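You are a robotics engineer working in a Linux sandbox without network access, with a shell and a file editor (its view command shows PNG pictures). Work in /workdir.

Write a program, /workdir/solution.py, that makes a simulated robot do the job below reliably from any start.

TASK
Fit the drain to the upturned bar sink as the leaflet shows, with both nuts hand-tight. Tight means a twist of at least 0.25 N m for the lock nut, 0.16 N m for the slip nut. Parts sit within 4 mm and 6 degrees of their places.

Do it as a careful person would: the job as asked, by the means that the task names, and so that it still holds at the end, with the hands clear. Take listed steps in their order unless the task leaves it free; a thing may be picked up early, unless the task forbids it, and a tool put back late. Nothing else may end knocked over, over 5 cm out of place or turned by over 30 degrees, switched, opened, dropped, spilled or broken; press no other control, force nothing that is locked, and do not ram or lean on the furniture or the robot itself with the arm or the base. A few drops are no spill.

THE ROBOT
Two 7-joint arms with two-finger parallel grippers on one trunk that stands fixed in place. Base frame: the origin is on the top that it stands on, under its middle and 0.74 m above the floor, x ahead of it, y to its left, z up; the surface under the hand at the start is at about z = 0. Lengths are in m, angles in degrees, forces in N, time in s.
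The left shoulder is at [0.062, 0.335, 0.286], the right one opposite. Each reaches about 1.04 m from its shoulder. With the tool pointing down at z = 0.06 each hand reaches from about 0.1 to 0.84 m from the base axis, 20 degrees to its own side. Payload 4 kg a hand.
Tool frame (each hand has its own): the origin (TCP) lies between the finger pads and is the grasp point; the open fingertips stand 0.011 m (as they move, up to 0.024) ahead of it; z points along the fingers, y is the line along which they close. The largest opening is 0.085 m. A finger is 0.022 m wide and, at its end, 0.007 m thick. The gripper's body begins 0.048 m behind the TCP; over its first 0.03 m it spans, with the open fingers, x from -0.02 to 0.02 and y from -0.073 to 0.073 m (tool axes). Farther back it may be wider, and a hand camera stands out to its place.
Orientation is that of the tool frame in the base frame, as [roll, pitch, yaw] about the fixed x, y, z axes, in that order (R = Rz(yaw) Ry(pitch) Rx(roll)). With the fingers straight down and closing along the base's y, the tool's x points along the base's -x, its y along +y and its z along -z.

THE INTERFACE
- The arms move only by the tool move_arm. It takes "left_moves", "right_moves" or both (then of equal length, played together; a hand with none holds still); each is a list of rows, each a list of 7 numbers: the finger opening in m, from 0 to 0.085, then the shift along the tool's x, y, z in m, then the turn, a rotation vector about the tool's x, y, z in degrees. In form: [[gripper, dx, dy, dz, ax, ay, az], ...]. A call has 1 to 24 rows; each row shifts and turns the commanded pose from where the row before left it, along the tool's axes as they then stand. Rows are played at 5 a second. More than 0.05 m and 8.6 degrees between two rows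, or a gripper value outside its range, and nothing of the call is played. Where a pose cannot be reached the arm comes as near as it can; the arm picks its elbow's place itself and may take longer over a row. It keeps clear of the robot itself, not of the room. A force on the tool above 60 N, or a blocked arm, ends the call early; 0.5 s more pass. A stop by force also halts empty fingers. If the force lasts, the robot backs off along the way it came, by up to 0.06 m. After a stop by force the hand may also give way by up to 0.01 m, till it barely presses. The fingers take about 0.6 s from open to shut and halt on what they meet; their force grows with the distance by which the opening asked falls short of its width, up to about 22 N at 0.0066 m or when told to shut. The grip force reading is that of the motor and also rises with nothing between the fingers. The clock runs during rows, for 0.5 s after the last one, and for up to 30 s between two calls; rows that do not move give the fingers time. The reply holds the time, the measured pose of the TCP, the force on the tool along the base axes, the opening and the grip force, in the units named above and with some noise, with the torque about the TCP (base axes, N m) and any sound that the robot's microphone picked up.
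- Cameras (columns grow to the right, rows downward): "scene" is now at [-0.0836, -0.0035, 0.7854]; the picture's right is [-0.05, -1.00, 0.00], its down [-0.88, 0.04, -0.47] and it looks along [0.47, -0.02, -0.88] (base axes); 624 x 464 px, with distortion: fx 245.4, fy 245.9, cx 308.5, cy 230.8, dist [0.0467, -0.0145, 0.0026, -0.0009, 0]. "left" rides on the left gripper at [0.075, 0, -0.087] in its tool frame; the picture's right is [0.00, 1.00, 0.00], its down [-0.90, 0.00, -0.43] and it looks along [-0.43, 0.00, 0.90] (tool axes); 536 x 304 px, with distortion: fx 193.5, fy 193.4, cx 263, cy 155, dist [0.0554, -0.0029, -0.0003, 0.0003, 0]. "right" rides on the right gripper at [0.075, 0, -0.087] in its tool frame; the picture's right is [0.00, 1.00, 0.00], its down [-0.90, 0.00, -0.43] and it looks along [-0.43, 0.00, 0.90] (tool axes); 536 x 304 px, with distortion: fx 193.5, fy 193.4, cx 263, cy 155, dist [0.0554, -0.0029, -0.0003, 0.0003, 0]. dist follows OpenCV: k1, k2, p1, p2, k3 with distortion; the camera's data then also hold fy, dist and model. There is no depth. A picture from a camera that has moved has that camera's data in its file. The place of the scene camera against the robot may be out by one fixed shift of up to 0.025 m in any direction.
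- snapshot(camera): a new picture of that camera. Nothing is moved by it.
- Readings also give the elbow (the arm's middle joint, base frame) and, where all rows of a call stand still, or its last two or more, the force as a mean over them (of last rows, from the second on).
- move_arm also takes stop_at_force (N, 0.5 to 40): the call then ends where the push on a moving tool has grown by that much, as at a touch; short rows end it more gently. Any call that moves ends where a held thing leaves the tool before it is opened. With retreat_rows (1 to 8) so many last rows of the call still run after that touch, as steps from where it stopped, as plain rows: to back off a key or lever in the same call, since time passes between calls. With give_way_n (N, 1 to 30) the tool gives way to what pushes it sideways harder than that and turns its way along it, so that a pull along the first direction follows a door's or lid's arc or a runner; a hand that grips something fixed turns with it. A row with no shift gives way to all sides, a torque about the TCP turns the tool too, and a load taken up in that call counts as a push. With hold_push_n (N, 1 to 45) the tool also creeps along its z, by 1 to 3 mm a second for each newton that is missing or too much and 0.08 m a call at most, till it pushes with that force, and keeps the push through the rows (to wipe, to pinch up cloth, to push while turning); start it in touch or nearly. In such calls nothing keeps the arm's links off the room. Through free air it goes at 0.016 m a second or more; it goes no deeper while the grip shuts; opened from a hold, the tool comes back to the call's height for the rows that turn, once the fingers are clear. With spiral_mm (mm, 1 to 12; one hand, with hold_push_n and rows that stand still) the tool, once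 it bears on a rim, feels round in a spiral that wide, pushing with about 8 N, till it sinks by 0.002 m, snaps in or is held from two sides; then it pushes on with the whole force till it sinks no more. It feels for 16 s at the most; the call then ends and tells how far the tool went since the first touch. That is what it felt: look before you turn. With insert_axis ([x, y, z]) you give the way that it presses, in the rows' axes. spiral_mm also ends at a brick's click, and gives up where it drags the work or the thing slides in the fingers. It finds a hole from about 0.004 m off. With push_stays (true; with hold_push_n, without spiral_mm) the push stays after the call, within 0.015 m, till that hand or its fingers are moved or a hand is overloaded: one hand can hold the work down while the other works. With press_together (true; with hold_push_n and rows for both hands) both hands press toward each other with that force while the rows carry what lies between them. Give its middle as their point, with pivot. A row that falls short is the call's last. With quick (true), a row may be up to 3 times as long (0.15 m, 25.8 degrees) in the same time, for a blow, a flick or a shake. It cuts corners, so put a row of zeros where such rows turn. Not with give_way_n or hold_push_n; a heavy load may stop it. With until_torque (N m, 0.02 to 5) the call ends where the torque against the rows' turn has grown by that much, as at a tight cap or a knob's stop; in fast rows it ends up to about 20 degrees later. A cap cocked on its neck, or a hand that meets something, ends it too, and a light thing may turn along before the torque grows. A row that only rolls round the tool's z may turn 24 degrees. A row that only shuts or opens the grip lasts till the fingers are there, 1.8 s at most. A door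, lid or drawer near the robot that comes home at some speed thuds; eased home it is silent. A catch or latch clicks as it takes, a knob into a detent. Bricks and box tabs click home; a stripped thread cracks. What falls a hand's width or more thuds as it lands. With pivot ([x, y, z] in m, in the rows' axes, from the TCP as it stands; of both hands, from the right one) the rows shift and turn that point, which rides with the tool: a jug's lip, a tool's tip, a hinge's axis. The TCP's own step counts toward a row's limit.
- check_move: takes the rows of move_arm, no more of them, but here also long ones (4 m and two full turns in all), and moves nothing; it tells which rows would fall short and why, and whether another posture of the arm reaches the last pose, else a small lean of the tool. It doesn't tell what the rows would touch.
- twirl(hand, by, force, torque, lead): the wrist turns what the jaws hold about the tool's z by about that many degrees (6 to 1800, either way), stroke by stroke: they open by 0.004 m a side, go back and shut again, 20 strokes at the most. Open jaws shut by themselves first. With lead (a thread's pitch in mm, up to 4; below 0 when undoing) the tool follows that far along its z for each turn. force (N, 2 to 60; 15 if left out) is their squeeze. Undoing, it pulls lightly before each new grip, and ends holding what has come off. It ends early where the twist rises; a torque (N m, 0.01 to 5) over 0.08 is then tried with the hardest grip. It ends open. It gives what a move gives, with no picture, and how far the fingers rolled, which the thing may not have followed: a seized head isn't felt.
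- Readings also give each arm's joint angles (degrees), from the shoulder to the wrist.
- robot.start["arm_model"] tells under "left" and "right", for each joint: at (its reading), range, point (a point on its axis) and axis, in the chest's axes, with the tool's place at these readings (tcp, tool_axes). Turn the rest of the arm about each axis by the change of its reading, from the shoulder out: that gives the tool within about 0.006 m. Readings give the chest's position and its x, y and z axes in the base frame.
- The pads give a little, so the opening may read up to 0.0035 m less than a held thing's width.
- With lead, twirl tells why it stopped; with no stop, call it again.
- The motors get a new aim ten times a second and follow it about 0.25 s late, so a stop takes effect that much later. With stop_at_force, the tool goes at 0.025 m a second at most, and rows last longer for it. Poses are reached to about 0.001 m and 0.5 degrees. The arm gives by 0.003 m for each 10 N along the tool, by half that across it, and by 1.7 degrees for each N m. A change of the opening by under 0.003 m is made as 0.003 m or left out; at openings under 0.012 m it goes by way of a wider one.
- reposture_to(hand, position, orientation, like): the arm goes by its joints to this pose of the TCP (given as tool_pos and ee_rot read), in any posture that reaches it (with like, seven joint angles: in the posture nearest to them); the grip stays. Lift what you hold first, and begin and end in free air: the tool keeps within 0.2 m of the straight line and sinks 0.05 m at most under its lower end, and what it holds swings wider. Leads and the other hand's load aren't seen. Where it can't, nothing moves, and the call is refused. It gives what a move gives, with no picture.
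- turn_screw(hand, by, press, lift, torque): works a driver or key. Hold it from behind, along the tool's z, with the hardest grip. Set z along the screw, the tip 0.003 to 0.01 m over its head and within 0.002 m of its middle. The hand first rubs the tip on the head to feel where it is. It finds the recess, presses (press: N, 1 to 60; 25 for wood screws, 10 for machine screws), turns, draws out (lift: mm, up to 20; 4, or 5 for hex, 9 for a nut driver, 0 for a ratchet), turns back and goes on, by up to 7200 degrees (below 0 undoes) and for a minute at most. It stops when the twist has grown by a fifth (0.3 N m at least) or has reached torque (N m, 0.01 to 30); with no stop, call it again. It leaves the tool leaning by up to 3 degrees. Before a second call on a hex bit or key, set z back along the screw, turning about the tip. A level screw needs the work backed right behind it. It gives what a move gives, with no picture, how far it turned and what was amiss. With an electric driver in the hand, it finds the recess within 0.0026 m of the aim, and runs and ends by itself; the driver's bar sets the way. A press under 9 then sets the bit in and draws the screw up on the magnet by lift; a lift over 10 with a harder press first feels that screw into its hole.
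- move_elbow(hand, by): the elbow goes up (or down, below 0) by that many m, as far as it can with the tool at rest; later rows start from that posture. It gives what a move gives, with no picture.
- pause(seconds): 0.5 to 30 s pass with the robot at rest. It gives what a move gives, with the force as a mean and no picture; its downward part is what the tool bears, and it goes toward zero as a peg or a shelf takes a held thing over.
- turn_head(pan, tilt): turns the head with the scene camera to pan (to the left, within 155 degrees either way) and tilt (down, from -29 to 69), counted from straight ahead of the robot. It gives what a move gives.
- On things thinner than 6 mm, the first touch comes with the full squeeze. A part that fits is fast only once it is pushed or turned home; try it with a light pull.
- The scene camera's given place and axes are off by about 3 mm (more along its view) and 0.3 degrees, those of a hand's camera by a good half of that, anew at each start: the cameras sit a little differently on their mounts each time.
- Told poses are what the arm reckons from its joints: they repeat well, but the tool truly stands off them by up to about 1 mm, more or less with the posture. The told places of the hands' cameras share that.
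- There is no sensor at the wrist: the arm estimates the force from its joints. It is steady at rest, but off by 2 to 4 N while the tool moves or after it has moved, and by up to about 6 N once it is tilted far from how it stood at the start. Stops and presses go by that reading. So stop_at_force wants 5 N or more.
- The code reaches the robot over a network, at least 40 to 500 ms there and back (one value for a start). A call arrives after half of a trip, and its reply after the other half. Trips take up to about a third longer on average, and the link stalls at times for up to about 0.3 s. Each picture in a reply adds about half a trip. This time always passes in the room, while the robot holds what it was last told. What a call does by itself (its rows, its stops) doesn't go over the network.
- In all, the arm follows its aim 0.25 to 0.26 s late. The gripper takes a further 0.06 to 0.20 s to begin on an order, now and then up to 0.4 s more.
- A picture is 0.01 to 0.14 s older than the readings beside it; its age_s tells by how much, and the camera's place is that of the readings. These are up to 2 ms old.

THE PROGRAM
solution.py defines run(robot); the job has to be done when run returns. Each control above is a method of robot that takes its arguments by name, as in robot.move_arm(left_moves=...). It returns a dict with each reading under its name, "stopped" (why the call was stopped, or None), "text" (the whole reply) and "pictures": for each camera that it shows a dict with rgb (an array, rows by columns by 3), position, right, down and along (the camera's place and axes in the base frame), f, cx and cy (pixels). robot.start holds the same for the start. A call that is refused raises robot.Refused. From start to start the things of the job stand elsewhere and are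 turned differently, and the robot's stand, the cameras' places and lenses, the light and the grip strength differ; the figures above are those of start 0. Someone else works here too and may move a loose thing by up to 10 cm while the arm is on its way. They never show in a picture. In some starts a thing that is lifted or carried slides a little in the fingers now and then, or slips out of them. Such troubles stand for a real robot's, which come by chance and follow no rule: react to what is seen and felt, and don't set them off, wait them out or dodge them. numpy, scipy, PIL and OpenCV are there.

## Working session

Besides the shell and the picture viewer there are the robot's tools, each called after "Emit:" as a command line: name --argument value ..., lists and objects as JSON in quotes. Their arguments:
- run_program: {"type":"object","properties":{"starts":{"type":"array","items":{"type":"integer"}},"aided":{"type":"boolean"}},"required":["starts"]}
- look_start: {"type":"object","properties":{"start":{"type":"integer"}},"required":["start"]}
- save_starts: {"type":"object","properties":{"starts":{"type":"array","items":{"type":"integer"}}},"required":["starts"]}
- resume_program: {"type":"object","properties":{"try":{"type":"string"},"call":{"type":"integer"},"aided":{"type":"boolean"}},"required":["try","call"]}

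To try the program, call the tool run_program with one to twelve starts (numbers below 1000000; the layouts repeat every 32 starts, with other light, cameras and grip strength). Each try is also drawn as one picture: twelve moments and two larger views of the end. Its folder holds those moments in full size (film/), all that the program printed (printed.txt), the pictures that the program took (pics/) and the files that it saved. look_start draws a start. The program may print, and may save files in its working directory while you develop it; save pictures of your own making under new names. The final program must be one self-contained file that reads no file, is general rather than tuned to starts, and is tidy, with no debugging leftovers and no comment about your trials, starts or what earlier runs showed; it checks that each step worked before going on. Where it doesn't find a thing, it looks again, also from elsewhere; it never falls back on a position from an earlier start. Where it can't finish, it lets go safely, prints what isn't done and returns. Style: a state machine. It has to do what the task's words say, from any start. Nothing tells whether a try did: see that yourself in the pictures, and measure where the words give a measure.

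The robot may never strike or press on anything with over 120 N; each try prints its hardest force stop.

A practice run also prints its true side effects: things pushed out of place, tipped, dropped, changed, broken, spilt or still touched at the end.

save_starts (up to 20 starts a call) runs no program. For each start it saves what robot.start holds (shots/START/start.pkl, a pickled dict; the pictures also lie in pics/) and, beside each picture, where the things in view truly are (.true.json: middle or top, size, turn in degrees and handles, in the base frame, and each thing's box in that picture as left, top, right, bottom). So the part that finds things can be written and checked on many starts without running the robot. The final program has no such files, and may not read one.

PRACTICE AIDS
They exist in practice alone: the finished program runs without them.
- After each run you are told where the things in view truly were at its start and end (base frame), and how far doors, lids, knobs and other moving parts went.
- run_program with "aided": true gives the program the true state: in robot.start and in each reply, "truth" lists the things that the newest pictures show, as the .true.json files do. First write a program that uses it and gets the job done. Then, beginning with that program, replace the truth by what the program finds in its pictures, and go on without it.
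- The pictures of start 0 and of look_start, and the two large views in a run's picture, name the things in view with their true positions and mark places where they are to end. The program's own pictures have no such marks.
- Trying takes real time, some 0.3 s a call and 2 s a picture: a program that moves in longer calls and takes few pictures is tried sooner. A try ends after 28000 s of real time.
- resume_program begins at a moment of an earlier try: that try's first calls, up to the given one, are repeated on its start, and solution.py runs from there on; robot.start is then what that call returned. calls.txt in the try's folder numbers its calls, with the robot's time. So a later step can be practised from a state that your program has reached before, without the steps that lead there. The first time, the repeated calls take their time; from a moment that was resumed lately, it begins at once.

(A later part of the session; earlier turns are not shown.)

```bash
cd /workdir; cat src/c_vision.py src/d_room.py
```

```text
# ---------------------------------------------------------------------------- pictures

TABLE_COLOUR = np.array([1.25, 1.0, 0.74], np.float32)     # where grey has equal channels


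POWER = 1.0


class Picture:
    """A colour-balanced picture and its camera. mount corrects the camera's told place."""

    def __init__(self, data, mount, hand=None, opening=None):
        self.told = Pose(np.array(data["position"], float),
                         np.column_stack([data[k] for k in ("right", "down", "along")]))
        self.focal = np.array([data["f"], data.get("fy", data["f"])])
        self.middle = np.array([data["cx"], data["cy"]])
        self.lens = np.array(data.get("dist", np.zeros(5)), float)
        self.hand, self.opening = hand, opening
        self.remount(mount)
        self.size = np.array(data["rgb"].shape[1::-1])
        self.cover = np.zeros(data["rgb"].shape[:2], np.uint8)      # 1 gripper, 2 border
        if hand is not None:
            for block in gripper_blocks(opening):
                corners = self.pixels(hand.outward(block), clip=False).round().astype(np.int32)
                cv2.fillConvexPoly(self.cover, cv2.convexHull(corners), 1)
            self.cover = cv2.dilate(self.cover, np.ones((5, 5), np.uint8))
        self.cover = np.pad(self.cover[3:-3, 3:-3], 3, constant_values=2)
        self.balance(data["rgb"].astype(np.float32) + 1)
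        self.slopes = {}

    def remount(self, mount):
        self.camera = self.told.carrying(Pose(mount[:3], turn(mount[3:])))

    def balance(self, rgb):
        """Scale the colours by the table's, and note where the bare table shows."""
        soft = cv2.blur(rgb, (3, 3))
        red, blue = np.log(soft[..., 0] / soft[..., 1]), np.log(soft[..., 2] / soft[..., 1])
        brown = (red > 0.1) & (red < 0.45) & (blue < -0.15) & (blue > -0.55) & (soft[..., 1] > 45)
        table = np.median(soft[brown], axis=0) if brown.mean() > 0.02 else 115 * TABLE_COLOUR
        self.colour = rgb * (TABLE_COLOUR / table)
        self.table = ((np.abs(red - np.log(table[0] / table[1])) < 0.075)
                      & (np.abs(blue - np.log(table[2] / table[1])) < 0.12)
                      & (np.abs(np.log(soft[..., 1] / table[1])) < 0.45))

    def pixels(self, points, clip=True):
        local = self.camera.inward(points)
        depth = np.maximum(local[..., 2], 1e-3)
        x, y = local[..., 0] / depth, local[..., 1] / depth
        r2 = np.minimum(x * x + y * y, 3.0)
        k1, k2, p1, p2, k3 = self.lens
        scale = 1 + r2 * (k1 + r2 * (k2 + r2 * k3)) + 2 * (p1 * y + p2 * x) * (r2 < 3)
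        uv = np.stack([x * scale + p2 * r2, y * scale + p1 * r2], -1) * self.focal + self.middle
        return np.clip(uv, 0, self.size - 1) if clip else uv

    def at(self, image, uv):
        index = (uv + 0.5).astype(np.intp)
        return image[index[..., 1], index[..., 0]]

    def sees(self, points, uv=None):
        """Which points are in the picture and not behind the gripper."""
        cover = self.at(self.cover, self.pixels(points) if uv is None else uv)
        if self.hand is None:
            return cover == 0
        between_jaws = np.abs((points - self.hand.p) @ self.hand.R[:, 1]) < self.opening / 2
        return cover <= between_jaws

    def ground(self, z, step):
        """Points on the level z, one for each step x step pixels."""
        uv = np.mgrid[2:self.size[0] - 2:step, 2:self.size[1] - 2:step].reshape(2, -1).T
        uv = uv[self.at(self.cover, uv) == 0]
        matrix = np.array([[self.focal[0], 0, self.middle[0]], [0, self.focal[1], self.middle[1]],
                           [0, 0, 1]])
        flat = cv2.undistortPoints(uv[:, None].astype(float), matrix, self.lens)[:, 0]
        rays = np.column_stack([flat, np.ones(len(flat))]) @ self.camera.R.T
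        rays = rays[unit(rays)[:, 2] < -0.3]
        return self.camera.p + rays * ((z - self.camera.p[2]) / rays[:, 2:])

    def tinted(self, tint, power=1.0):
        return self.colour ** power @ np.array(TINTS[tint][0], np.float32)

    def slope(self, tint):
        """Per pixel, the way in which the tint falls off: a vector of length 0 to 1."""
        if tint not in self.slopes:
            field = cv2.GaussianBlur(np.maximum(self.tinted(tint), TINTS[tint][1]), (0, 0), 0.8)
            fall = -np.dstack(np.gradient(field)[::-1])
            weak = 0.05 if tint in ("bright", "dark", "light") else 0.02
            self.slopes[tint] = fall / np.hypot(length(fall), weak)[..., None]
        return self.slopes[tint]

    def trace(self, outline, pose):
        """An outline's pixels, and its normals toward the weaker tint."""
        uv, along, across = (self.pixels(pose.outward(outline.points + 1e-4 * step), clip=False)
                             for step in (0, outline.tangents, outline.falls))
        normals = unit(along - uv) @ np.array([[0.0, 1.0], [-1.0, 0.0]])
        return uv, normals * np.sign(np.sum(normals * (across - uv), axis=1))[:, None]

    def match(self, outline, pose, tint, shifts=np.zeros((1, 3)), either=False):
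        """How well the outline lies on edges, from 0 to 1, for each shift of the pose.

        With either, a border against the background may be darker or brighter."""
        if len(outline.points) < 8:
            return np.zeros(len(shifts))
        points = pose.outward(outline.points) + shifts[:, None]
        uv, normals = self.pixels(points), self.trace(outline, pose)[1]
        agree = np.zeros(uv.shape[:2])
        for name, own in ((tint, outline.free), ("light", ~outline.free)):
            agree[:, own] = np.sum(self.at(self.slope(name), uv[:, own]) * normals[own], axis=-1)
        agree = np.where(outline.free & either, np.abs(agree), agree)
        seen = self.sees(points, uv)
        return np.sum(agree * seen, axis=1) / np.maximum(seen.sum(axis=1), 0.5 * len(normals))

    def edges(self, outline, pose, tint, reach, either=False):
        """The edges within reach pixels of an outline: model points, pixels and normals."""
        outline = outline.only(self.sees(pose.outward(outline.points)))
        uv, normals = self.trace(outline, pose)
        steps = np.arange(-reach - 1, reach + 1.1, 0.5)
        line = uv[:, None] + steps[:, None] * normals[:, None]
        values = np.where(outline.free[:, None], *(
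            ndimage.map_coordinates(cv2.GaussianBlur(self.tinted(name, POWER), (0, 0), 0.6),
                                    [line[..., 1], line[..., 0]], order=1)
            for name in (tint, "light")))
        fall, steps = values[:, :-2] - values[:, 2:], steps[1:-1]
        fall = np.where((outline.free & either)[:, None], np.abs(fall), fall)
        peaks = (fall[:, 1:-1] >= fall[:, :-2]) & (fall[:, 1:-1] > fall[:, 2:]) & (fall[:, 1:-1] > 0.025)
        merit = peaks * np.sqrt(np.abs(fall[:, 1:-1])) / (1 + (steps[1:-1] / reach) ** 2)
        best, found = merit.argmax(axis=1) + 1, peaks.any(axis=1)
        before, top, after = (fall[np.arange(len(uv)), best + k] for k in (-1, 0, 1))
        offset = steps[best] + 0.25 * (before - after) / np.minimum(before - 2 * top + after, -1e-9)
        return outline.points[found], (uv + offset[:, None] * normals)[found], normals[found]


def solve(misses, x, spread):
    """Robust least squares on misses in pixels, with a prior of that spread about zero."""
    for _ in range(4):
        miss = misses(x)
        slopes = np.column_stack([(misses(x + step) - miss) * 100 for step in np.diag(spread / 100)])
        weighted = slopes.T / (1 + (miss / 0.6) ** 2)
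        x = x - spread * np.linalg.solve(weighted @ slopes + 2 * np.eye(len(x)),
                                         weighted @ miss + 2 * x / spread)
    return x


def edge_misses(picture, pose, edges):
    points, uv, normals = edges
    return np.sum((picture.pixels(pose.outward(points), clip=False) - uv) * normals, axis=1)


def nudged(pose, x, axes=np.eye(3), pivot=np.zeros(3)):
    """The pose shifted by x[:3] and turned by x[3:] along axes, about a point of its own."""
    R = turn(axes @ x[3:]) @ pose.R
    return Pose(pose.outward(pivot) + axes @ x[:3] - R @ pivot, R)


def fit(pictures, outline_for, tint, guess, spread, axes=np.eye(3), pivot=np.zeros(3),
        either=False):
    """Draw a pose onto the edges in the pictures. Gives the pose and its match."""
    x, spread, pose = np.zeros(6), np.array(spread, float), guess
    for reach in (3, 2, 1.5):
        found = [(p, p.edges(outline_for(pose, p.camera.p), pose, tint, reach, either))
                 for p in pictures]
        x = solve(lambda x: np.concatenate([edge_misses(p, nudged(guess, x, axes, pivot), e)
                                            for p, e in found]), x, spread)
        pose = nudged(guess, x, axes, pivot)
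    return pose, np.mean([p.match(outline_for(pose, p.camera.p), pose, tint, either=either)
                          for p in pictures])


def fit_part(pictures, part, guess, spread, others=(), axes=np.eye(3), either=False):
    return fit(pictures, lambda pose, eye: part_outline(part, pose, eye, others, 0.002),
               part.tint, guess, spread, axes, part.height / 2 * UP, either)


def fit_sink(picture, guess, others=()):
    return fit([picture], lambda pose, eye: pad_outline(pose, eye, others), "dark", guess,
               (0.03, 0.03, 1e-6, 1e-3, 1e-3, 10))


def search_sink(picture):
    """Where in a picture the sink's top is most likely to be."""
    cell, half = 0.004, 28
    x, y = np.mgrid[-0.2:1.0:cell, -0.8:0.8:cell]
    level = np.dstack([x, y, np.full_like(x, SINK_TOP)])
    uv = picture.pixels(level).astype(np.float32)
    flat = cv2.remap(np.minimum(picture.tinted("bright"), 1.6), uv[..., 0], uv[..., 1],
                     cv2.INTER_LINEAR)
    flat[~picture.sees(level)] = 1.0
    offsets = np.dstack(np.mgrid[-half:half + 1, -half:half + 1]) * cell
    best = (-np.inf, None)
    for yaw in range(0, 180, 5):
        out, along = np.abs(offsets @ heading(yaw)[:2]), np.abs(offsets @ heading(yaw + 90)[:2])
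        pads = (out > PAD_SPAN[0]) & (out < PAD_SPAN[1]) & (along < PAD_HALF)
        steel = ~pads & (np.maximum(out, along) < 0.108) & (length(offsets) > 0.06)
        dark, bright, square = (cv2.filter2D(image, -1, (mask / mask.sum()).astype(np.float32))
                                for image, mask in ((flat, pads), (flat, steel), (flat ** 2, steel)))
        merit = bright - dark - np.sqrt(np.maximum(square - bright ** 2, 0))
        peak = np.unravel_index(merit.argmax(), merit.shape)
        if merit[peak] > best[0]:
            best = (merit[peak], Pose(level[peak], turn(yaw * UP)))
    return best[1]


def lying(part, middle, axis):
    """The pose of a part with this axis that rests on the level of middle, below that point."""
    R = frame_along(axis)
    rise = np.max(-(part.profile[:, 1] - part.height / 2) * axis[2]
                  + part.profile[:, 0] * length(axis[:2]))
    return Pose(middle + rise * UP - part.height / 2 * axis, R)


def search_part(picture, part, axis, spots, others=(), count=3):
    """The best few of the spots for a part that rests there with this axis: match and pose."""
    if not len(spots):
        return []
    either = spots[0, 2] >= SINK_TOP - 0.001
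    tiles = (picture.pixels(spots) // 64) @ [1, 100]
    merit = np.zeros(len(spots))
    for tile in np.unique(tiles):
        here = np.flatnonzero(tiles == tile)
        middle = spots[here].mean(axis=0)
        pose = lying(part, middle, axis)
        outline = part_outline(part, pose, picture.camera.p, others, part.radius / 4.5)
        merit[here] = picture.match(outline, pose, part.tint, spots[here] - middle, either)
    poses = []
    while len(poses) < count and merit.max() > 0.3:
        best = spots[merit.argmax()]
        poses.append((merit.max(), lying(part, best, axis)))
        merit[length(spots - best) < 0.015] = 0
    return poses


# ---------------------------------------------------------------------------- the room

def rod(start, end, radius):
    """A cylinder, as foot, axis, length and radius, that covers both ends."""
    axis = unit(end - start)
    return start - radius * axis, axis, length(end - start) + 2 * radius, radius


def cylinders(part, pose):
    """Cylinders that together cover a part."""
    found = []
    for (r0, z0, _), (r1, z1, _) in zip(part.profile, part.profile[1:]):
        pieces = 0 if z1 <= z0 else 1 if r0 == r1 else 3
        for k in range(pieces):
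            radius = max(r0 + (r1 - r0) * k / pieces, part.width / 2)
            found.append((pose.outward((z0 + (z1 - z0) * k / pieces) * UP), pose.axis,
                          (z1 - z0) / pieces, radius))
    return found


def cylinder_gap(points, foot, axis, extent, radius):
    offset = points - foot
    along = offset @ axis
    aside = np.sqrt(np.maximum(np.sum(offset * offset, axis=-1) - along ** 2, 0))
    return np.hypot(np.maximum(aside - radius, 0), np.maximum(np.maximum(-along, along - extent), 0))


def excess(value, scale):
    return (np.maximum(value, 0) / scale) ** 2


class Room:
    """What is known to stand where, and where the pictures have shown free space."""
    CELL = 0.0125
    CORNER = np.array([-0.5, -1.0])
    LEVELS = np.array([0.0, 0.04, 0.09, 0.14, 0.20, 0.30])
    SINKAGE = 0.004     # fingertips may come this much nearer to what a part lies on

    def __init__(self, shoulders, pan):
        self.shoulders, self.pan = shoulders, pan
        self.sink = None
        self.fitted = {}        # part on the outlet: height of its foot
        self.loose = {}         # other part: its pose
        self.last_seen = {}     # part: where to begin looking for it
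        self.cells = np.pad(np.dstack(np.mgrid[:128, :160]) * self.CELL + self.CORNER,
                            ((0, 0), (0, 0), (0, 1)))
        self.free = np.zeros((len(self.LEVELS) - 1, 128, 160), bool)
        self.bounds = self.leeway = None

    def on_outlet(self, z):
        return Pose(np.array([*self.sink.p[:2], z]), np.eye(3))

    def stack(self, without=None):
        return [(part, self.on_outlet(z)) for part, z in {OUTLET: SINK_TOP, **self.fitted}.items()
                if part is not without]

    def stack_top(self):
        return max(pose.p[2] + part.height for part, pose in self.stack())

    def beside_sink(self, points):
        """How far points lie outside the bowl's wall; negative within it."""
        half = np.interp(points[..., 2], (0, SINK_TOP), SINK_HALF)[..., None]
        over = np.abs(self.sink.inward(points)[..., :2]) - half + 0.04
        return length(np.maximum(over, 0)) - 0.04

    def trunk(self):
        ahead = heading(self.pan)
        return [(np.zeros(3), UP, 0.09, 0.052),
                rod(0.045 * ahead + 0.1 * UP, -0.085 * ahead + 0.1 * UP, 0.028),
                rod(0.1 * UP, -0.17 * ahead + 0.78 * UP, 0.024)]

    def gaps(self, points, without=None, extra=()):
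        """The distances of points from the sink and from each other solid thing."""
        solids = [self.trunk(), [c for item in self.stack(without) for c in cylinders(*item)]]
        solids += [[(shoulder * [1, 1, 0], UP, 0.34, 0.048)] for shoulder in self.shoulders]
        solids += [cylinders(part, pose) for part, pose in self.loose.items() if part is not without]
        solids += [list(extra)] if extra else []
        above = points[..., 2] - SINK_TOP + self.SINKAGE
        return np.array([np.hypot(np.maximum(self.beside_sink(points), 0), np.maximum(above, 0))]
                        + [np.min([cylinder_gap(points, *c) for c in solid], axis=0)
                           for solid in solids])

    def note(self, picture):
        """Whatever lies between a camera and bare table is free, and so is the air above it."""
        bare = cv2.morphologyEx((picture.table & (picture.cover == 0)).astype(np.uint8),
                                cv2.MORPH_OPEN, np.ones((5, 5), np.uint8))
        for level, z in enumerate(self.LEVELS[:-1]):
            self.free[level:] |= picture.at(bare, picture.pixels(self.cells + z * UP)) > 0
        patches = ndimage.label(ndimage.binary_opening(self.free[0], np.ones((3, 3))))[0]
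        areas = np.bincount(patches.ravel()) * (np.arange(patches.max() + 1) > 0)
        table = self.cells[areas[patches] > 0.2 * areas.max()]
        around = [shoulder + circle(0.15, 0) for shoulder in self.shoulders]
        self.bounds = ConvexHull(np.vstack([table] + around)[:, :2]).equations
        known = self.beside_sink(self.cells) < 0.035
        for place, radius in ([(s, 0.07) for s in self.shoulders] + [(np.zeros(3), 0.12)]
                              + [(pose.p, part.radius + 0.025) for part, pose in self.loose.items()]):
            known |= length((self.cells - place)[..., :2]) < radius
        known |= self.inside(self.cells) < 0
        self.leeway = np.array([ndimage.distance_transform_edt(free | known) * self.CELL
                                for free in self.free])

    def inside(self, points):
        """How far points lie within the table's edge, beyond which there may be a wall."""
        return -np.max(points[..., :2] @ self.bounds[:, :2].T + self.bounds[:, 2], axis=-1)

    def clearings(self, near):
        """Spots of bare table with room all round, nearest first."""
        spots = self.cells[::3, ::3][(self.free[0] & (self.leeway[0] > 0.08))[::3, ::3]]
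        spots = spots[(self.gaps(spots).min(axis=0) > 0.09) & (self.inside(spots) > 0.12)]
        return spots[np.argsort(length(spots - near))]

    def doubt(self, points, radii):
        """A cost for each set of balls that comes near the table's edge or unknown things."""
        cell = np.clip(np.round((points[..., :2] - self.CORNER) / self.CELL).astype(int), 0,
                       np.array(self.free.shape[1:]) - 1)
        level = np.searchsorted(self.LEVELS[1:], points[..., 2] - radii)
        cost = excess(0.04 - np.min(self.inside(points) - radii, axis=-1), 0.02)
        for k, leeway in enumerate(self.leeway):
            gap = np.where(level == k, leeway[cell[..., 0], cell[..., 1]] - radii, 1.0)
            cost += excess(0.035 - np.maximum(gap.min(axis=-1), 0), 0.02)
        return cost
```

```bash
cd /workdir; cat src/e_arm.py src/f_eyes.py
```

```text
# ---------------------------------------------------------------------------- the arms

UPPER_ARM, FOREARM, WRIST = 0.421, 0.314, 0.3095
# Balls that cover the hand behind its palm, with its camera: x, y, z and radius.
HAND_BALLS = np.array([(0.083, -0.01, -0.10, 0.026), (0.083, 0.01, -0.10, 0.026),
                       (0.06, -0.025, -0.16, 0.03), (0.06, 0.025, -0.16, 0.03),
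                       (-0.035, 0, -0.103, 0.028), (0, 0, -0.11, 0.04), (0, 0, -0.16, 0.045),
                       (0, 0, -0.21, 0.045), (0, 0, -0.26, 0.045), (0, 0, -0.31, 0.05)])
SNUG, ROOMY = 0.003, 0.018      # least gap to other things at a grasp, and on the way


class Setback(Exception):
    """A step did not work; the job has to look how things stand and try again."""


class Link:
    """The robot's controls and its latest readings."""

    def __init__(self, robot):
        self.robot = robot
        self.readings = robot.start

    def call(self, control, **arguments):
        try:
            reply = getattr(self.robot, control)(**arguments)
        except self.robot.Refused as refusal:
            raise Setback(f"{control} was refused: {refusal}") from refusal
        if "left_tool_pos" in reply:
            self.readings = reply
        return reply


class Arm:
    def __init__(self, link, name):
        self.link, self.name = link, name
        self.sense = 1 if name == "right" else -1       # of the first and the last joint
        start = link.readings
        self.shoulder = np.add(start["chest position"], start["arm_model"][name]["point"][1])
        self.shoulder[:2] = start["arm_model"][name]["point"][0][:2]
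        self.room = self.other = None
        self.aim = self.pose            # the commanded pose, which the rows build on
        self.jaws = WIDEST
        self.mount = np.zeros(6)
        self.calibrated = False
        self.load = self.held = None    # the part in the jaws, and its pose in the tool frame
        self.gripped = 0.0              # the opening at which the jaws closed on it

    def reading(self, name):
        return self.link.readings[f"{self.name}_{name}"]

    @property
    def pose(self):
        axes = Rotation.from_euler("xyz", self.reading("ee_rot"), degrees=True).as_matrix()
        return Pose(np.array(self.reading("tool_pos"), float), axes)

    @property
    def opening(self):
        return self.reading("opening")

    @property
    def joints(self):
        return np.array(self.reading("joint angles"), float)

    @property
    def slant(self):
        """The lean of the tool at which the held part stands upright."""
        return np.degrees(np.arctan2(self.held.axis[0], -self.held.axis[2]))

    def picture(self):
        data = self.link.call("snapshot", camera=self.name)["pictures"][self.name]
        return Picture(data, self.mount, self.pose, self.opening)

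    def links(self):
        """Cylinders that cover this arm as it stands."""
        pose, elbow = self.pose, np.array(self.reading("elbow"))
        wrist = pose.p - WRIST * pose.axis
        return [rod(self.shoulder, elbow, 0.05), rod(elbow, wrist, 0.05),
                rod(wrist, pose.outward([0.03, 0, -0.06]), 0.075)]

    # ---- planning

    def elbows(self, wrists):
        """Where the elbow is for each place of the wrist, when it is kept high."""
        reach = wrists - self.shoulder
        span = length(reach)
        cosine = (UPPER_ARM ** 2 + span ** 2 - FOREARM ** 2) / (2 * UPPER_ARM * span)
        rise = (np.arcsin(reach[..., 2] / span) + np.arccos(np.clip(cosine, -1, 1)))[..., None]
        return self.shoulder + UPPER_ARM * (np.cos(rise) * unit(reach * [1, 1, 0]) + np.sin(rise) * UP)

    def burden(self, poses, margin, opening=None, without=None, alone=False, passing=False):
        """A cost for each tool pose: infinite out of reach or within margin of something.

        The part named by without is no obstacle, nor, with alone, the other arm."""
        p, R = np.array([pose.p for pose in poses]), np.array([pose.R for pose in poses])
        wrist = p - WRIST * R[:, :, 2]
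        reach, elbow = wrist - self.shoulder, self.elbows(wrist)
        span = length(reach)
        bend = np.degrees(np.arccos(np.clip(np.sum(unit(wrist - elbow) * R[:, :, 2], axis=1), -1, 1)))
        twist = np.abs(wrap(bearing(R[:, :, 1].T) + 90 - bearing(reach.T))) * (not passing)

        corners = gripper_blocks(self.jaws_width() if opening is None else opening)
        if self.load:
            corners += [self.held.outward(circle(r, z)) for r, z, _ in self.load.profile[1::2]]
        balls = np.vstack([np.pad(np.vstack(corners), ((0, 0), (0, 1))), HAND_BALLS])
        points = np.concatenate([p[:, None] + np.einsum("nij,kj->nki", R, balls[:, :3]),
                                 np.stack([elbow, (elbow + wrist) / 2], axis=1)], axis=1)
        radii = np.append(balls[:, 3], [0.05, 0.05])
        gaps = np.min(self.room.gaps(points, without, () if alone else self.other.links()) - radii, -1)
        over_table = np.min(points[..., 2] - radii, axis=1) + Room.SINKAGE

        cost = (excess(0.30 - span, 0.025) + excess(span - 0.65, 0.04) + excess(bend - 95, 12)
                + excess(30 - bend, 10) + excess(twist - 80, 35) + excess(0.03 - gaps, 0.012).sum(axis=0)
                + self.room.doubt(points, radii))
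        fits = ((span > 0.258) & (span < 0.718) & (bend < 113) & (twist < 150)
                & (np.abs(bearing(reach.T)) < 165) & (gaps.min(axis=0) > margin) & (over_table > margin))
        return np.where(fits, cost, np.inf)

    def jaws_width(self):
        return self.opening if self.load else self.jaws

    def polar(self, pose):
        """A pose as the wrist's bearing and distance from the shoulder, height, twist and lean."""
        reach = pose.p - WRIST * pose.axis - self.shoulder
        return np.array([bearing(reach), length(reach[:2]), pose.p[2],
                         wrap(pose.yaw - bearing(reach)), pose.lean])

    def from_polar(self, around, out, z, twist, lean):
        R = attitude(around + twist, lean)
        p = self.shoulder + out * heading(around) + WRIST * R[:, 2]
        return Pose(np.array([p[0], p[1], z]), R)

    def sweep(self, first, last):
        """Poses between two polar poses."""
        count = 1 + int(np.max(np.abs(last - first) / (7, 0.03, 0.04, 15, 10)))
        return [self.from_polar(*step) for step in np.linspace(first, last, count + 1)[1:]]

    def routes(self, goal):
        """Ways to the goal, best first: up, round the shoulder, and down."""
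        first, last = self.polar(self.aim), self.polar(goal)
        wound = self.sense * self.joints[6]
        first[3] = wound + wrap(first[3] - wound)
        high = max(first[2], last[2], 0.37)
        found = []
        for start, end, out in itertools.product(
                {min(first[2] + rise, high) for rise in (0, 0.05, 0.11, 0.2, 1)},
                {min(last[2] + rise, high) for rise in (0, 0.08, 1)}, (None, 0.19, 0.3, 0.42)):
            if out and min(start, end) < high:
                continue
            stops = [np.array([*first[:2], start, *first[3:]]), np.array([*last[:2], end, *last[3:]])]
            if out:
                stops[1:1] = [np.array([stop[0], out, high, stop[3], 0]) for stop in stops]
            up = self.sweep(first, stops[0]) if start > first[2] else []
            across = [pose for a, b in zip(stops, stops[1:]) for pose in self.sweep(a, b)]
            route = up + across + (self.sweep(stops[-1], last) if end > last[2] else [])
            cost = self.crossing_cost(route[:-1], goal)
            if min(start, end) == high and not out:
                cost = min(cost, 1000)
            travel = sum(length(b.p - a.p) for a, b in zip([self.aim] + route, route))
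            found.append((cost + 2 * travel, route[:-1] + [goal]))
        return [route for cost, route in sorted(found, key=lambda item: item[0]) if np.isfinite(cost)]

    def crossing_cost(self, poses, goal):
        """The cost of passing these poses; straight above the ends a snug gap will do."""
        if not poses:
            return 0.0
        at_ends = [min(length((pose.p - end.p)[:2]) + end.apart(pose)[1] / 200
                       for end in (self.aim, goal)) < 0.02 for pose in poses]
        cost = self.burden(poses, np.where(at_ends, -0.001, ROOMY), passing=True)
        return np.max(np.where(at_ends & np.isfinite(cost), 0, cost))

    # ---- moving

    def rows(self, poses):
        steps = [b.seen_from(a) for a, b in zip([self.aim] + poses, poses)]
        return [[float(v) for v in (self.jaws, *step.p,
                                    *Rotation.from_matrix(step.R).as_rotvec(degrees=True))]
                for step in steps]

    def can_follow(self, poses):
        poses = poses[::-1][::-(-len(poses) // 24)][::-1]
        try:
            reply = self.link.call("check_move", **{f"{self.name}_moves": self.rows(poses)})
        except Setback:
            return False
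        return "would fall short" not in reply["text"]

    def follow(self, poses, step=0.035, swing=8.0, **guards):
        """Play a path. Gives why it was stopped, if it was."""
        aims = []
        for a, b in zip([self.aim] + poses, poses):
            count = int(np.max(np.divide(a.apart(b), (step, swing)))) + 1
            aims += [a.toward(b, (k + 1) / count) for k in range(count)]
        for k in range(0, len(aims), 24):
            batch = aims[k:k + 24]
            reply = self.link.call("move_arm", **{f"{self.name}_moves": self.rows(batch)}, **guards)
            far, angle = self.pose.apart(batch[-1])
            self.aim = self.pose if reply["stopped"] or far > 0.002 or angle > 1.5 else batch[-1]
            self.check_hold(reply)
            if reply["stopped"] or far > 0.012 or angle > 6:
                return reply["stopped"] or "the arm fell short"
        return None

    def go(self, poses, **pace):
        stopped = self.follow(poses, **pace)
        if stopped:
            raise Setback(f"the {self.name} arm was stopped: {stopped}")

    def settle(self, goal):
        """Go straight to a nearby pose and take out what is left of the error."""
        self.go([goal, goal], step=0.015, swing=5)
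        far, angle = self.pose.apart(goal)
        if far > 0.0008 or angle > 0.8:
            self.aim = self.pose
            self.go([goal, goal])

    def route_to(self, goal, then=()):
        """A route that the arm can follow, and the poses after it; None if there is none."""
        return next((route for route in self.routes(goal)[:3]
                     if self.can_follow(route + list(then))), None)

    def travel(self, goals, onward=lambda goal: (), opening=None):
        """Go to the first of these poses that can be got to, and be gone on from."""
        self.jaws = opening or self.jaws
        for goal in goals:
            route = self.route_to(goal, onward(goal))
            if route:
                for k in range(0, len(route), 9):
                    self.go(route[k:k + 9], step=0.03 if self.load else 0.045)
                    self.straighten()
                self.go([goal])
                return goal
        raise Setback(f"the {self.name} hand has no way to where it is needed")

    def straighten(self):
        """Bring a strayed elbow back up, so that the arm stands as it was planned."""
        wrist = self.aim.outward(-WRIST * UP)
        around, upper = bearing(wrist - self.shoulder), self.elbows(wrist) - self.shoulder
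        regular = [self.sense * around, np.degrees(np.arctan2(upper @ heading(around), upper[2])), 0]
        for _ in range(int((abs(self.joints[2]) + 15) // 35)):
            like = self.joints
            like[:3] += min(1, 35 / (abs(like[2]) + 1)) * (regular - like[:3])
            try:
                reply = self.link.call(
                    "reposture_to", hand=self.name, position=self.aim.p.tolist(), like=like.tolist(),
                    orientation=Rotation.from_matrix(self.aim.R).as_euler("xyz", degrees=True).tolist())
            except Setback:
                return
            if reply["stopped"]:
                self.aim = self.pose
            self.check_hold(reply)

    def feel_toward(self, goal, force=8.0, step=0.005):
        """Go slowly toward a pose. Tells whether something was touched on the way."""
        stopped = self.follow([goal], step=step, stop_at_force=force)
        if stopped and "force" not in stopped:
            raise Setback(f"the {self.name} arm was stopped: {stopped}")
        return bool(stopped)

    def rise(self, by):
        self.go([self.aim.moved(max(by, 0) * UP)], step=0.02)

    def set_jaws(self, opening):
        self.jaws = min(opening, WIDEST)
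        self.follow([self.aim])

    def grasp(self, part, pose, width):
        """Shut the jaws on a part that has this pose."""
        self.set_jaws(0.0)
        if abs(self.opening - width) > 0.3 * width + 0.001:
            raise Setback(f"the jaws did not close on the {part.name}")
        held = pose.seen_from(self.pose)
        middle = held.outward(part.height / 2 * UP)
        middle[1] = np.sign(middle[1]) * WALL if part in RINGS else 0.0
        axis = unit(held.axis * [1, 0, 1])
        self.held = Pose(middle - part.height / 2 * axis, frame_along(axis))
        self.load, self.gripped = part, self.opening

    def release(self, opening):
        self.load = None
        self.set_jaws(opening)

    def twirl(self, by, torque):
        """Screw a nut on from above. Gives how far the fingers rolled and if the twist rose."""
        before = self.joints[6]
        reply = self.link.call("twirl", hand=self.name, by=by, torque=torque, lead=1000 * PITCH)
        self.aim, self.jaws = self.pose, max(self.opening, 0.072)
        wound = self.sense * (self.joints[6] - before)
        self.go([Pose(self.aim.p, self.aim.R @ turn(share * wound * UP)) for share in (0.3, 0.6, 1)])
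        if reply["stopped"] and "twist" not in reply["stopped"]:
            raise Setback(f"the nut could not be turned: {reply['stopped']}")
        return reply["fingers rolled"], bool(reply["stopped"])

    def stroke(self, arc, width, torque):
        """Shut the jaws and swing along an arc. Gives the angle swung and if the twist rose."""
        self.set_jaws(0.0)
        if abs(self.opening - width) > 0.008:
            raise Setback("the jaws did not close on the nut")
        stopped = self.follow(arc[1:], until_torque=torque)
        if stopped and "torque" not in stopped and "twist" not in stopped:
            raise Setback(f"the nut could not be turned: {stopped}")
        return abs(wrap(self.pose.yaw - arc[0].yaw)), bool(stopped)

    def check_hold(self, reply):
        if self.load and ("left the tool" in (reply["stopped"] or "") or self.opening < 0.5 * self.gripped):
            part, self.load = self.load, None
            self.room.last_seen[part] = self.pose.outward(self.held.p)
            raise Setback(f"the {part.name} slipped out of the jaws")


# ---------------------------------------------------------------------------- finding things

LEVEL = np.eye(3)[:2]
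CLOSE_MATCH, FAR_MATCH = 0.6, 0.4       # least match in a hand's picture and in the scene's


def locate_sink(room, picture, held=()):
    """Update the sink's pose from a picture. Tells whether its pads show there."""
    others = room.stack() + list(held) if room.sink else []
    for guess in (room.sink, None):
        if guess is None:
            guess, others = search_sink(picture), list(held)
        shifts = grid(0.036, 0.0015, LEVEL)
        merit = picture.match(pad_outline(guess, picture.camera.p, others), guess, "dark", shifts)
        pose, match = fit_sink(picture, guess.moved(shifts[merit.argmax()]), others)
        if match > 0.65:
            room.sink = pose
            return True
    return False


def calibrate(room, views):
    """The mount's error that makes the pads in (picture, edges) from several sides agree."""
    def misses(x):
        sink = nudged(room.sink, np.array([x[6], x[7], 0, 0, 0, x[8]]))
        for picture, _ in views:
            picture.remount(x[:6])
        return np.concatenate([edge_misses(picture, sink, edges) for picture, edges in views])

    x = solve(misses, np.zeros(9), np.array([0.002, 0.002, 0.003, 0.2, 0.2, 0.2, 0.02, 0.02, 5]))
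    room.sink = nudged(room.sink, np.array([x[6], x[7], 0, 0, 0, x[8]]))
    return x[:6]


def supports(room, picture, part, near, reach, propped):
    """Sets of spots in a picture on which a part might rest."""
    levels = [0.0, SINK_TOP] + [REST_TOP] * (part in RINGS or propped)
    if propped:
        levels += list(np.arange(SINK_TOP + 0.02, room.stack_top() + 0.01, 0.02))
    for z in levels:
        spots = picture.ground(z, 3 if propped else 2)
        if near is not None:
            spots = spots[length((spots - near)[:, :2]) < reach]
        from_outlet = length((spots - room.sink.p)[:, :2])
        if z > SINK_TOP:
            yield spots[from_outlet < 0.03 + part.radius / 2]
        elif z == SINK_TOP:
            yield spots[room.beside_sink(spots) < 0]
        else:
            keep = (room.beside_sink(spots) > 0) & (length(spots[:, :2]) > 0.05)
            for other, pose in room.loose.items():
                if other is not part and other not in RINGS:
                    keep &= length((spots - pose.p)[:, :2]) > other.radius
            yield spots[keep & (room.inside(spots) > -0.1)]


def postures(part):
    """Sets of axes with which a part might rest, the likely ones first."""
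    yield [UP], False
    if part in (WASHER, TAILPIECE, SLIP_NUT, SHELL):
        yield [-UP] + [heading(a) for a in range(0, 360, 15)] * (part is TAILPIECE), False
    tilts = (12, 25, 40) if part in RINGS + (SHELL,) else (18, 40, 65, 90)
    yield [UP] + [turn(tilt * heading(a)) @ UP for tilt in tilts for a in range(0, 360, 30)], True


def fit_resting(room, picture, part, guess):
    """Fit a part near a guess; unless it is clearly propped up, it rests flat on its support."""
    others = room.stack(without=part)
    on_sink = guess.p[2] > SINK_TOP - 0.03
    pose, match = fit_part([picture], part, guess, (0.01, 0.01, 1e-6, 1e-3, 1e-3, 8), others,
                           either=on_sink)
    if picture.hand is not None:
        loose, better = fit_part([picture], part, pose, (0.005, 0.005, 0.005, 8, 8, 8), others,
                                 either=on_sink)
        if better > match + 0.08:
            pose, match = loose, better
    if part in RINGS + (LOCK_NUT,) and pose.axis[2] < 0:
        pose = pose.carrying(Pose(part.height * UP, turn([180, 0, 0])))
    return match, pose


def sight(room, picture, part, near=None, reach=0.15, effort=1, shun=()):
    """The pose of a part in a picture, or None."""
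    match, pose = best_match(room, picture, part, near, reach, effort, shun)
    return pose if match > (FAR_MATCH if picture.hand is None else CLOSE_MATCH) else None


def best_match(room, picture, part, near=None, reach=0.15, effort=1, shun=()):
    """What looks most like a part, as match and pose. More effort tries less likely postures."""
    best = (0.0, None)
    for stage, (axes, propped) in enumerate(itertools.islice(postures(part), effort)):
        if stage == 2 and best[0] > 0.78:
            break
        guesses = []
        for spots in supports(room, picture, part, near, reach, propped):
            for place in shun:
                spots = spots[length((spots - place)[:, :2]) > 0.035]
            for axis in axes:
                guesses += search_part(picture, part, axis, spots, room.stack(without=part))
        for _, guess in sorted(guesses, key=lambda item: -item[0])[:4 + 3 * stage]:
            match, pose = fit_resting(room, picture, part, guess)
            if match - 0.03 * stage > best[0]:
                best = (match - 0.03 * stage, pose)
    return best


def fit_held(picture, part, held):
    """Where a held part now is in the tool frame; it may have slid between the pads."""
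    hand, starts = picture.hand, []
    shifts = grid(0.009, 0.001, hand.R.T[[0, 2]])
    for pitch in (0, -7, 7, -14, 14, -22, 22):
        guess = nudged(hand.carrying(held), np.array([0, 0, 0, 0, pitch, 0]), hand.R)
        merit = picture.match(part_outline(part, guess, picture.camera.p), guess, part.tint, shifts,
                              either=True) - 5 * length(shifts) - 0.004 * abs(pitch)
        starts.append((merit.max(), guess.moved(shifts[merit.argmax()])))
    fits = [fit_part([picture], part, start, (0.003, 1e-6, 0.002, 1e-3, 4, 1e-3), axes=hand.R,
                     either=True) for _, start in sorted(starts, key=lambda item: -item[0])[:2]]
    pose, match = max(fits, key=lambda item: item[1])
    return pose.seen_from(hand) if match > 0.5 else held


def fit_seated(room, picture, part):
    """The height at which a part sits square on the outlet, or None if it does not."""
    lowest = TIGHT_SEAT.get(part, part.seat)
    pose, match = max((fit_part([picture], part, room.on_outlet(z), (0.002, 0.002, 0.002, 4, 4, 1e-3),
                                room.stack(without=part), either=True)
                       for z in np.arange(lowest, part.seat + 0.001, 0.0022)), key=lambda item: item[1])
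    square = length((pose.p - room.sink.p)[:2]) < 0.003 and angle_between(pose.axis, UP) < 5
    return pose.p[2] if match > 0.5 and square and lowest - 0.003 < pose.p[2] < part.seat + 0.003 else None


def rib_bearing(picture, ring):
    """The bearing of the rest's ribs, which show through the ring that lies on them."""
    x, y = np.mgrid[-0.04:0.04:0.001, -0.04:0.04:0.001]
    level = ring.p + np.dstack([x, y, 0 * x])
    uv = picture.pixels(level).astype(np.float32)
    flat = cv2.remap(picture.tinted("light"), uv[..., 0], uv[..., 1], cv2.INTER_LINEAR)
    along_x, along_y = np.gradient(cv2.GaussianBlur(flat, (0, 0), 1.0))
    slopes = (along_x + 1j * along_y)[(np.hypot(x, y) < 0.038) & picture.sees(level)]
    return np.degrees(np.angle(np.sum(slopes ** 2))) / 2 + 90
```

```bash
cd /workdir; sed -n 1,300p src/g_job.py
```

```text
# ---------------------------------------------------------------------------- the job

YAWS = range(0, 360, 15)
LEANS = (0, 8, -8, 16, -16, 24, -24, 32, -32)
STANDOFF = 0.075            # from the last look at a part to the grasp
MOST_STEPS = 60             # states entered for one part before the job is given up
LOCK_TORQUE, SLIP_TORQUE = 0.38, 0.45
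STROKE, STROKE_LEAN, STROKE_OPENING = 100, 45, 0.072


def jaw_pose(base, yaw, lean, width, grip):
    """The tool pose that closes on the axis of base with the fingertips grip above it."""
    R, side, slope = attitude(yaw, lean), (1 if lean >= 0 else -1), np.radians(abs(lean))
    inset = min(PAD_WIDTH / 2 * np.cos(slope), 0.0022 / max(np.tan(slope), 1e-6))
    corner = grip * UP - side * inset * heading(yaw)
    return base.carrying(Pose(corner - R @ [-side * PAD_WIDTH / 2, 0, fingertip(width)], R))


def backed(pose, by):
    return pose.moved(-by * pose.axis)


def views(target, distance, leans, yaws=YAWS):
    """Tool poses whose camera looks at the target from that distance."""
    attitudes = [attitude(yaw, lean) for lean in leans for yaw in yaws]
    return [Pose(target - R @ (CAMERA + distance * CAMERA_VIEW), R) for R in attitudes]


def upright(pose):
    return pose.axis[2] > 0.7


def span(part, pose):
    """What the jaws close on when they take a part as it lies."""
    return part.width if upright(pose) or part is not WASHER else 2 * part.radius


def ring_grasps(part, pose, ribs):
    """Pinches of a ring's wall; on the rest they lie between the ribs."""
    on_rest = abs(pose.p[2] - REST_TOP) < 0.006
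    spokes = [ribs + a + b for a in (0, 180) for b in (0, -8, 8)] if on_rest else YAWS
    frame = Pose(pose.p, tipped_to(pose.axis))
    return [jaw_pose(Pose(frame.outward(WALL * heading(spoke)), frame.R), spoke + side, lean,
                     part.width, -0.004 if on_rest else 0.0)
            for spoke in spokes for side in (-90, 90) for lean in (LEANS if on_rest else (0, 4, -4))]


def round_grasps(part, pose):
    """Grasps across a part that stands, stands on its head or lies on its side."""
    yaws, leans, grip = YAWS, LEANS, part.grip
    if upright(pose):
        base = Pose(pose.p, tipped_to(pose.axis))
    elif pose.axis[2] < -0.7:
        base = Pose(pose.outward(part.height * UP), tipped_to(-pose.axis))
        leans, grip = (60, 50, 30, 0), 0.03 if part is TAILPIECE else 0.002
    else:
        middle = pose.outward(part.height / 2 * UP)
        base = Pose(middle, np.eye(3))
        yaws, leans, grip = bearing(pose.axis) + np.array([0, 180]), range(-50, 61, 10), -0.012
    return [jaw_pose(base, yaw, lean, span(part, pose), grip) for yaw in yaws for lean in leans]


class Job:
    """The state machine. Each state is a method that gives the next state."""

    def __init__(self, robot):
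        self.link = Link(robot)
        self.arms = [Arm(self.link, name) for name in HANDS]
        self.room = Room([arm.shoulder for arm in self.arms], robot.start["head pan, tilt"][0])
        for arm, other in zip(self.arms, self.arms[::-1]):
            arm.room, arm.other = self.room, other
        self.arm = self.arms[0]     # the arm at work
        self.tight = set()
        self.ribs = 0.0

    @property
    def undone(self):
        return [part for part in PARTS
                if part not in (self.tight if part in TIGHT_SEAT else self.room.fitted)]

    @property
    def part(self):
        return self.undone[0]

    def run(self):
        state, steps = self.survey, dict.fromkeys(PARTS, 0)
        while state:
            if self.undone and state != self.give_up:
                steps[self.part] += 1
                if steps[self.part] > MOST_STEPS:
                    state = self.give_up
            try:
                state = state()
            except Setback as setback:
                print(f"Setback: {setback}.")
                state = self.recover

    # ---- choosing an arm and a pose

    def choose(self, poses, extra=lambda arm: 0.0, arms=None, margin=ROOMY, **context):
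        """Take the arm that suits one of these poses best. Gives its best poses in order."""
        options = []
        for arm in arms or self.arms:
            cost = (arm.burden(poses, margin, alone=True, **context) + extra(arm)
                    + np.array([arm.aim.apart(pose)[1] for pose in poses]) / 300)
            order = [k for k in np.argsort(cost)[:8] if np.isfinite(cost[k])]
            if order:
                options.append((cost[order[0]] + 0.5 * (arm is not self.arm), arm, order))
        if not options:
            raise Setback("neither hand can get to where it is needed")
        _, self.arm, order = min(options, key=lambda option: option[0])
        self.park(self.arm.other, [poses[order[0]].p, poses[order[0]].outward(-WRIST * UP)])
        return [poses[k] for k in order]

    def park(self, arm, places=()):
        """Take an arm out of the way of the sink, and of the other arm's work at these places."""
        places = np.array([self.room.sink.p, *places])
        busy = np.vstack([np.linspace(arm.other.shoulder, place, 6) for place in places])[:, :2]

        def crowding(pose):
            wrist = pose.outward(-WRIST * UP)
            taken = np.vstack([np.linspace(arm.shoulder, wrist, 4), pose.p])[:, :2]
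            return excess(0.42 - length(taken[:, None] - busy).min(axis=1), 0.08).sum()

        poses = [arm.from_polar(around, out, 0.38, 0, 0)
                 for around in range(-135, 136, 15) for out in (0.17, 0.25)]
        cost = arm.burden(poses, ROOMY, alone=True) + [crowding(pose) for pose in poses]
        if arm.aim.p[2] < 0.35 or crowding(arm.aim) > cost.min() + 0.7:
            arm.travel([poses[k] for k in np.argsort(cost)[:5]])

    def look(self, target, distance, leans=(25, 10, 0), arms=None, yaws=YAWS):
        """A picture of the target from a hand's camera."""
        goals = self.choose(views(target, distance, leans, yaws), arms=arms, opening=WIDEST)
        if not self.arm.calibrated:
            self.calibrate()
        self.arm.travel(goals, opening=WIDEST)
        picture = self.arm.picture()
        self.room.note(picture)
        return picture

    def calibrate(self):
        """Look at the sink's pads from three sides, to learn how the hand's camera sits."""
        arm, room, seen = self.arm, self.room, []
        outward = bearing(room.sink.p - arm.shoulder)
        for side in (-80, 0, 80):
            poses = views(room.sink.p, max(0.24, room.stack_top() + 0.03), (25, 12, 0),
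                          outward + side + np.array([0, -20, 20]))
            cost = arm.burden(poses, ROOMY, WIDEST)
            if np.isfinite(cost.min()):
                arm.travel([poses[k] for k in np.argsort(cost)[:3]], opening=WIDEST)
                picture = arm.picture()
                room.note(picture)
                if locate_sink(room, picture):
                    outline = pad_outline(room.sink, picture.camera.p, room.stack(), 0.002)
                    seen.append((picture, picture.edges(outline, room.sink, "dark", 1.5)))
        if seen:
            arm.mount = calibrate(room, seen)
        arm.calibrated = True

    def scene_picture(self, pan=None):
        if pan is not None:
            self.link.call("turn_head", pan=float(np.clip(pan, -100, 100)), tilt=60.0)
            self.room.pan = self.link.readings["head pan, tilt"][0]
        return Picture(self.link.call("snapshot", camera="scene")["pictures"]["scene"], np.zeros(6))

    def note_waiting(self, picture):
        """Update where the later parts are, as far as a hand's picture shows them."""
        room = self.room
        for part in self.undone[1:]:
            near = room.last_seen.get(part)
            pose = near is not None and sight(room, picture, part, near, 0.04)
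            pose = pose or sight(room, picture, part, picture.camera.p, 0.45)
            if pose:
                room.loose[part], room.last_seen[part] = pose, pose.p
        room.note(picture)

    # ---- the states

    def survey(self):
        """Find the sink and the parts, with the arms out of the way."""
        pictures = itertools.chain((self.scene_picture(pan) for pan in (None, 0, -35, 35)),
                                   (arm.picture() for arm in self.arms))
        picture = next((p for p in pictures if locate_sink(self.room, p)), None)
        if picture is None:
            print("The sink is nowhere to be seen.")
            return self.give_up
        self.room.note(picture)
        for arm in sorted(self.arms, key=lambda arm: length(arm.aim.p - arm.shoulder)):
            self.park(arm)
        pictures = (picture, self.scene_picture())
        self.room.note(pictures[1])
        for part in (GASKET, RING, WASHER, LOCK_NUT, SLIP_NUT, SHELL, TAILPIECE):
            match, pose = max((best_match(self.room, picture, part) for picture in pictures),
                              key=lambda found: found[0])
            if match > FAR_MATCH:
                self.room.loose[part], self.room.last_seen[part] = pose, pose.p
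        return self.find

    def leads(self, part):
        """Places at which to look for a part, the likely ones first."""
        room, shun = self.room, []
        near = room.last_seen.get(part, room.sink.p)
        if part in room.last_seen:
            yield near
            shun.append(near)
        for pan in (None, bearing(near), bearing(near) - 45, bearing(near) + 45):
            for arm in self.arms:
                self.park(arm, [near])
            pose = sight(room, self.scene_picture(pan), part, effort=1 if pan is None else 2, shun=shun)
            if pose:
                yield pose.p
                shun.append(pose.p)
        places = room.cells[6::14, 6::14].reshape(-1, 3)
        places = places[(room.inside(places) > 0.03) & (room.beside_sink(places) > 0)]
        yield from [room.sink.p, *places[np.argsort(length(places - near))]]

    def find(self):
        """Get a close look at the next part."""
        part, room = self.part, self.room
        room.loose.pop(part, None)
        for lead in self.leads(part):
            over_sink = room.beside_sink(lead * [1, 1, 0]) < 0
            target = np.array([*lead[:2], min(lead[2], room.stack_top()) if over_sink else 0.0])
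            try:
                picture = self.look(target, 0.29)
            except Setback:
                continue
            if over_sink:
                locate_sink(room, picture)
            self.note_waiting(picture)
            pose = (sight(room, picture, part, target, 0.25, effort=2)
                    or sight(room, picture, part, target, 0.18, effort=3))
            if pose:
                self.note_found(picture, pose)
                return self.pick
        print(f"The {part.name} is nowhere to be seen.")
        return self.give_up

    def note_found(self, picture, pose):
        self.room.loose[self.part], self.room.last_seen[self.part] = pose, pose.p
        if self.part in RINGS:
            self.ribs = rib_bearing(picture, pose)

    def grasps(self, opening):
        """Choose an arm for the present part. Gives grasps after which it reaches the outlet."""
        part, pose = self.part, self.room.loose[self.part]
        poses = ring_grasps(part, pose, self.ribs) if part in RINGS else round_grasps(part, pose)
        held = np.array([pose.axis @ grasp.R for grasp in poses])
        slants = np.round(np.degrees(np.arctan2(held[:, 0], -held[:, 2])))
        above = self.room.on_outlet(self.room.stack_top() + 0.03)

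        def extra(arm):
            cost = arm.burden([backed(grasp, STANDOFF) for grasp in poses], SNUG, opening, part, True)
            if not upright(pose):
                return cost / 3 + excess(np.abs(slants) - 45, 15)
            onward = {slant: arm.burden([jaw_pose(above, yaw, slant, part.width, part.grip)
                                         for yaw in YAWS], SNUG, opening, part, True).min()
                      for slant in set(slants)}
            return cost / 3 + excess(np.abs(slants), 18) + [onward[slant] for slant in slants]

        return self.choose(poses, extra, margin=SNUG, opening=opening, without=part)

    def pick(self):
        """Take the present part, after a last look from just behind the grasp."""
        part, room = self.part, self.room
        pose = room.loose[part]
        opening = 0.032 if part in RINGS else min(span(part, pose) + 0.022, WIDEST)
        goals = [backed(grasp, STANDOFF) for grasp in self.grasps(opening)]
        arm = self.arm
        if not arm.calibrated:
            self.calibrate()
        goal = arm.travel(goals, lambda goal: [backed(goal, -STANDOFF)], opening=WIDEST)
        picture = arm.picture()
        self.note_waiting(picture)
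        match, seen = fit_resting(room, picture, part, pose)
        if match < 0.78:
            seen = sight(room, picture, part, pose.p, effort=3)
        if seen is None:
            return self.find
        self.note_found(picture, seen)
        if length(seen.p - pose.p) > 0.006 or angle_between(seen.axis, pose.axis) > 8:
            return self.pick
        grasp = backed(goal, -STANDOFF).moved(seen.p - pose.p)
        arm.jaws = opening
        arm.settle(backed(grasp, STANDOFF - 0.02))
        flat = part in RINGS and abs(seen.p[2] - REST_TOP) > 0.006
        if arm.feel_toward(backed(grasp, -0.003 * flat), force=7 if flat else 10):
            if length(arm.pose.p - grasp.p) > 0.005:
                arm.go([goal])
                raise Setback(f"the fingers met something on the way to the {part.name}")
            arm.rise(0.002)
        elif not flat:
            arm.settle(grasp)
        arm.grasp(part, seen, span(part, seen))
        del room.loose[part]
        on_outlet = length((seen.p - room.sink.p)[:2]) < 0.03 + part.radius
        arm.rise(room.stack_top() + 0.015 - seen.p[2] if on_outlet else 0.03)
        return self.place if upright(seen) else self.stand_up

    def stand_up(self):
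```

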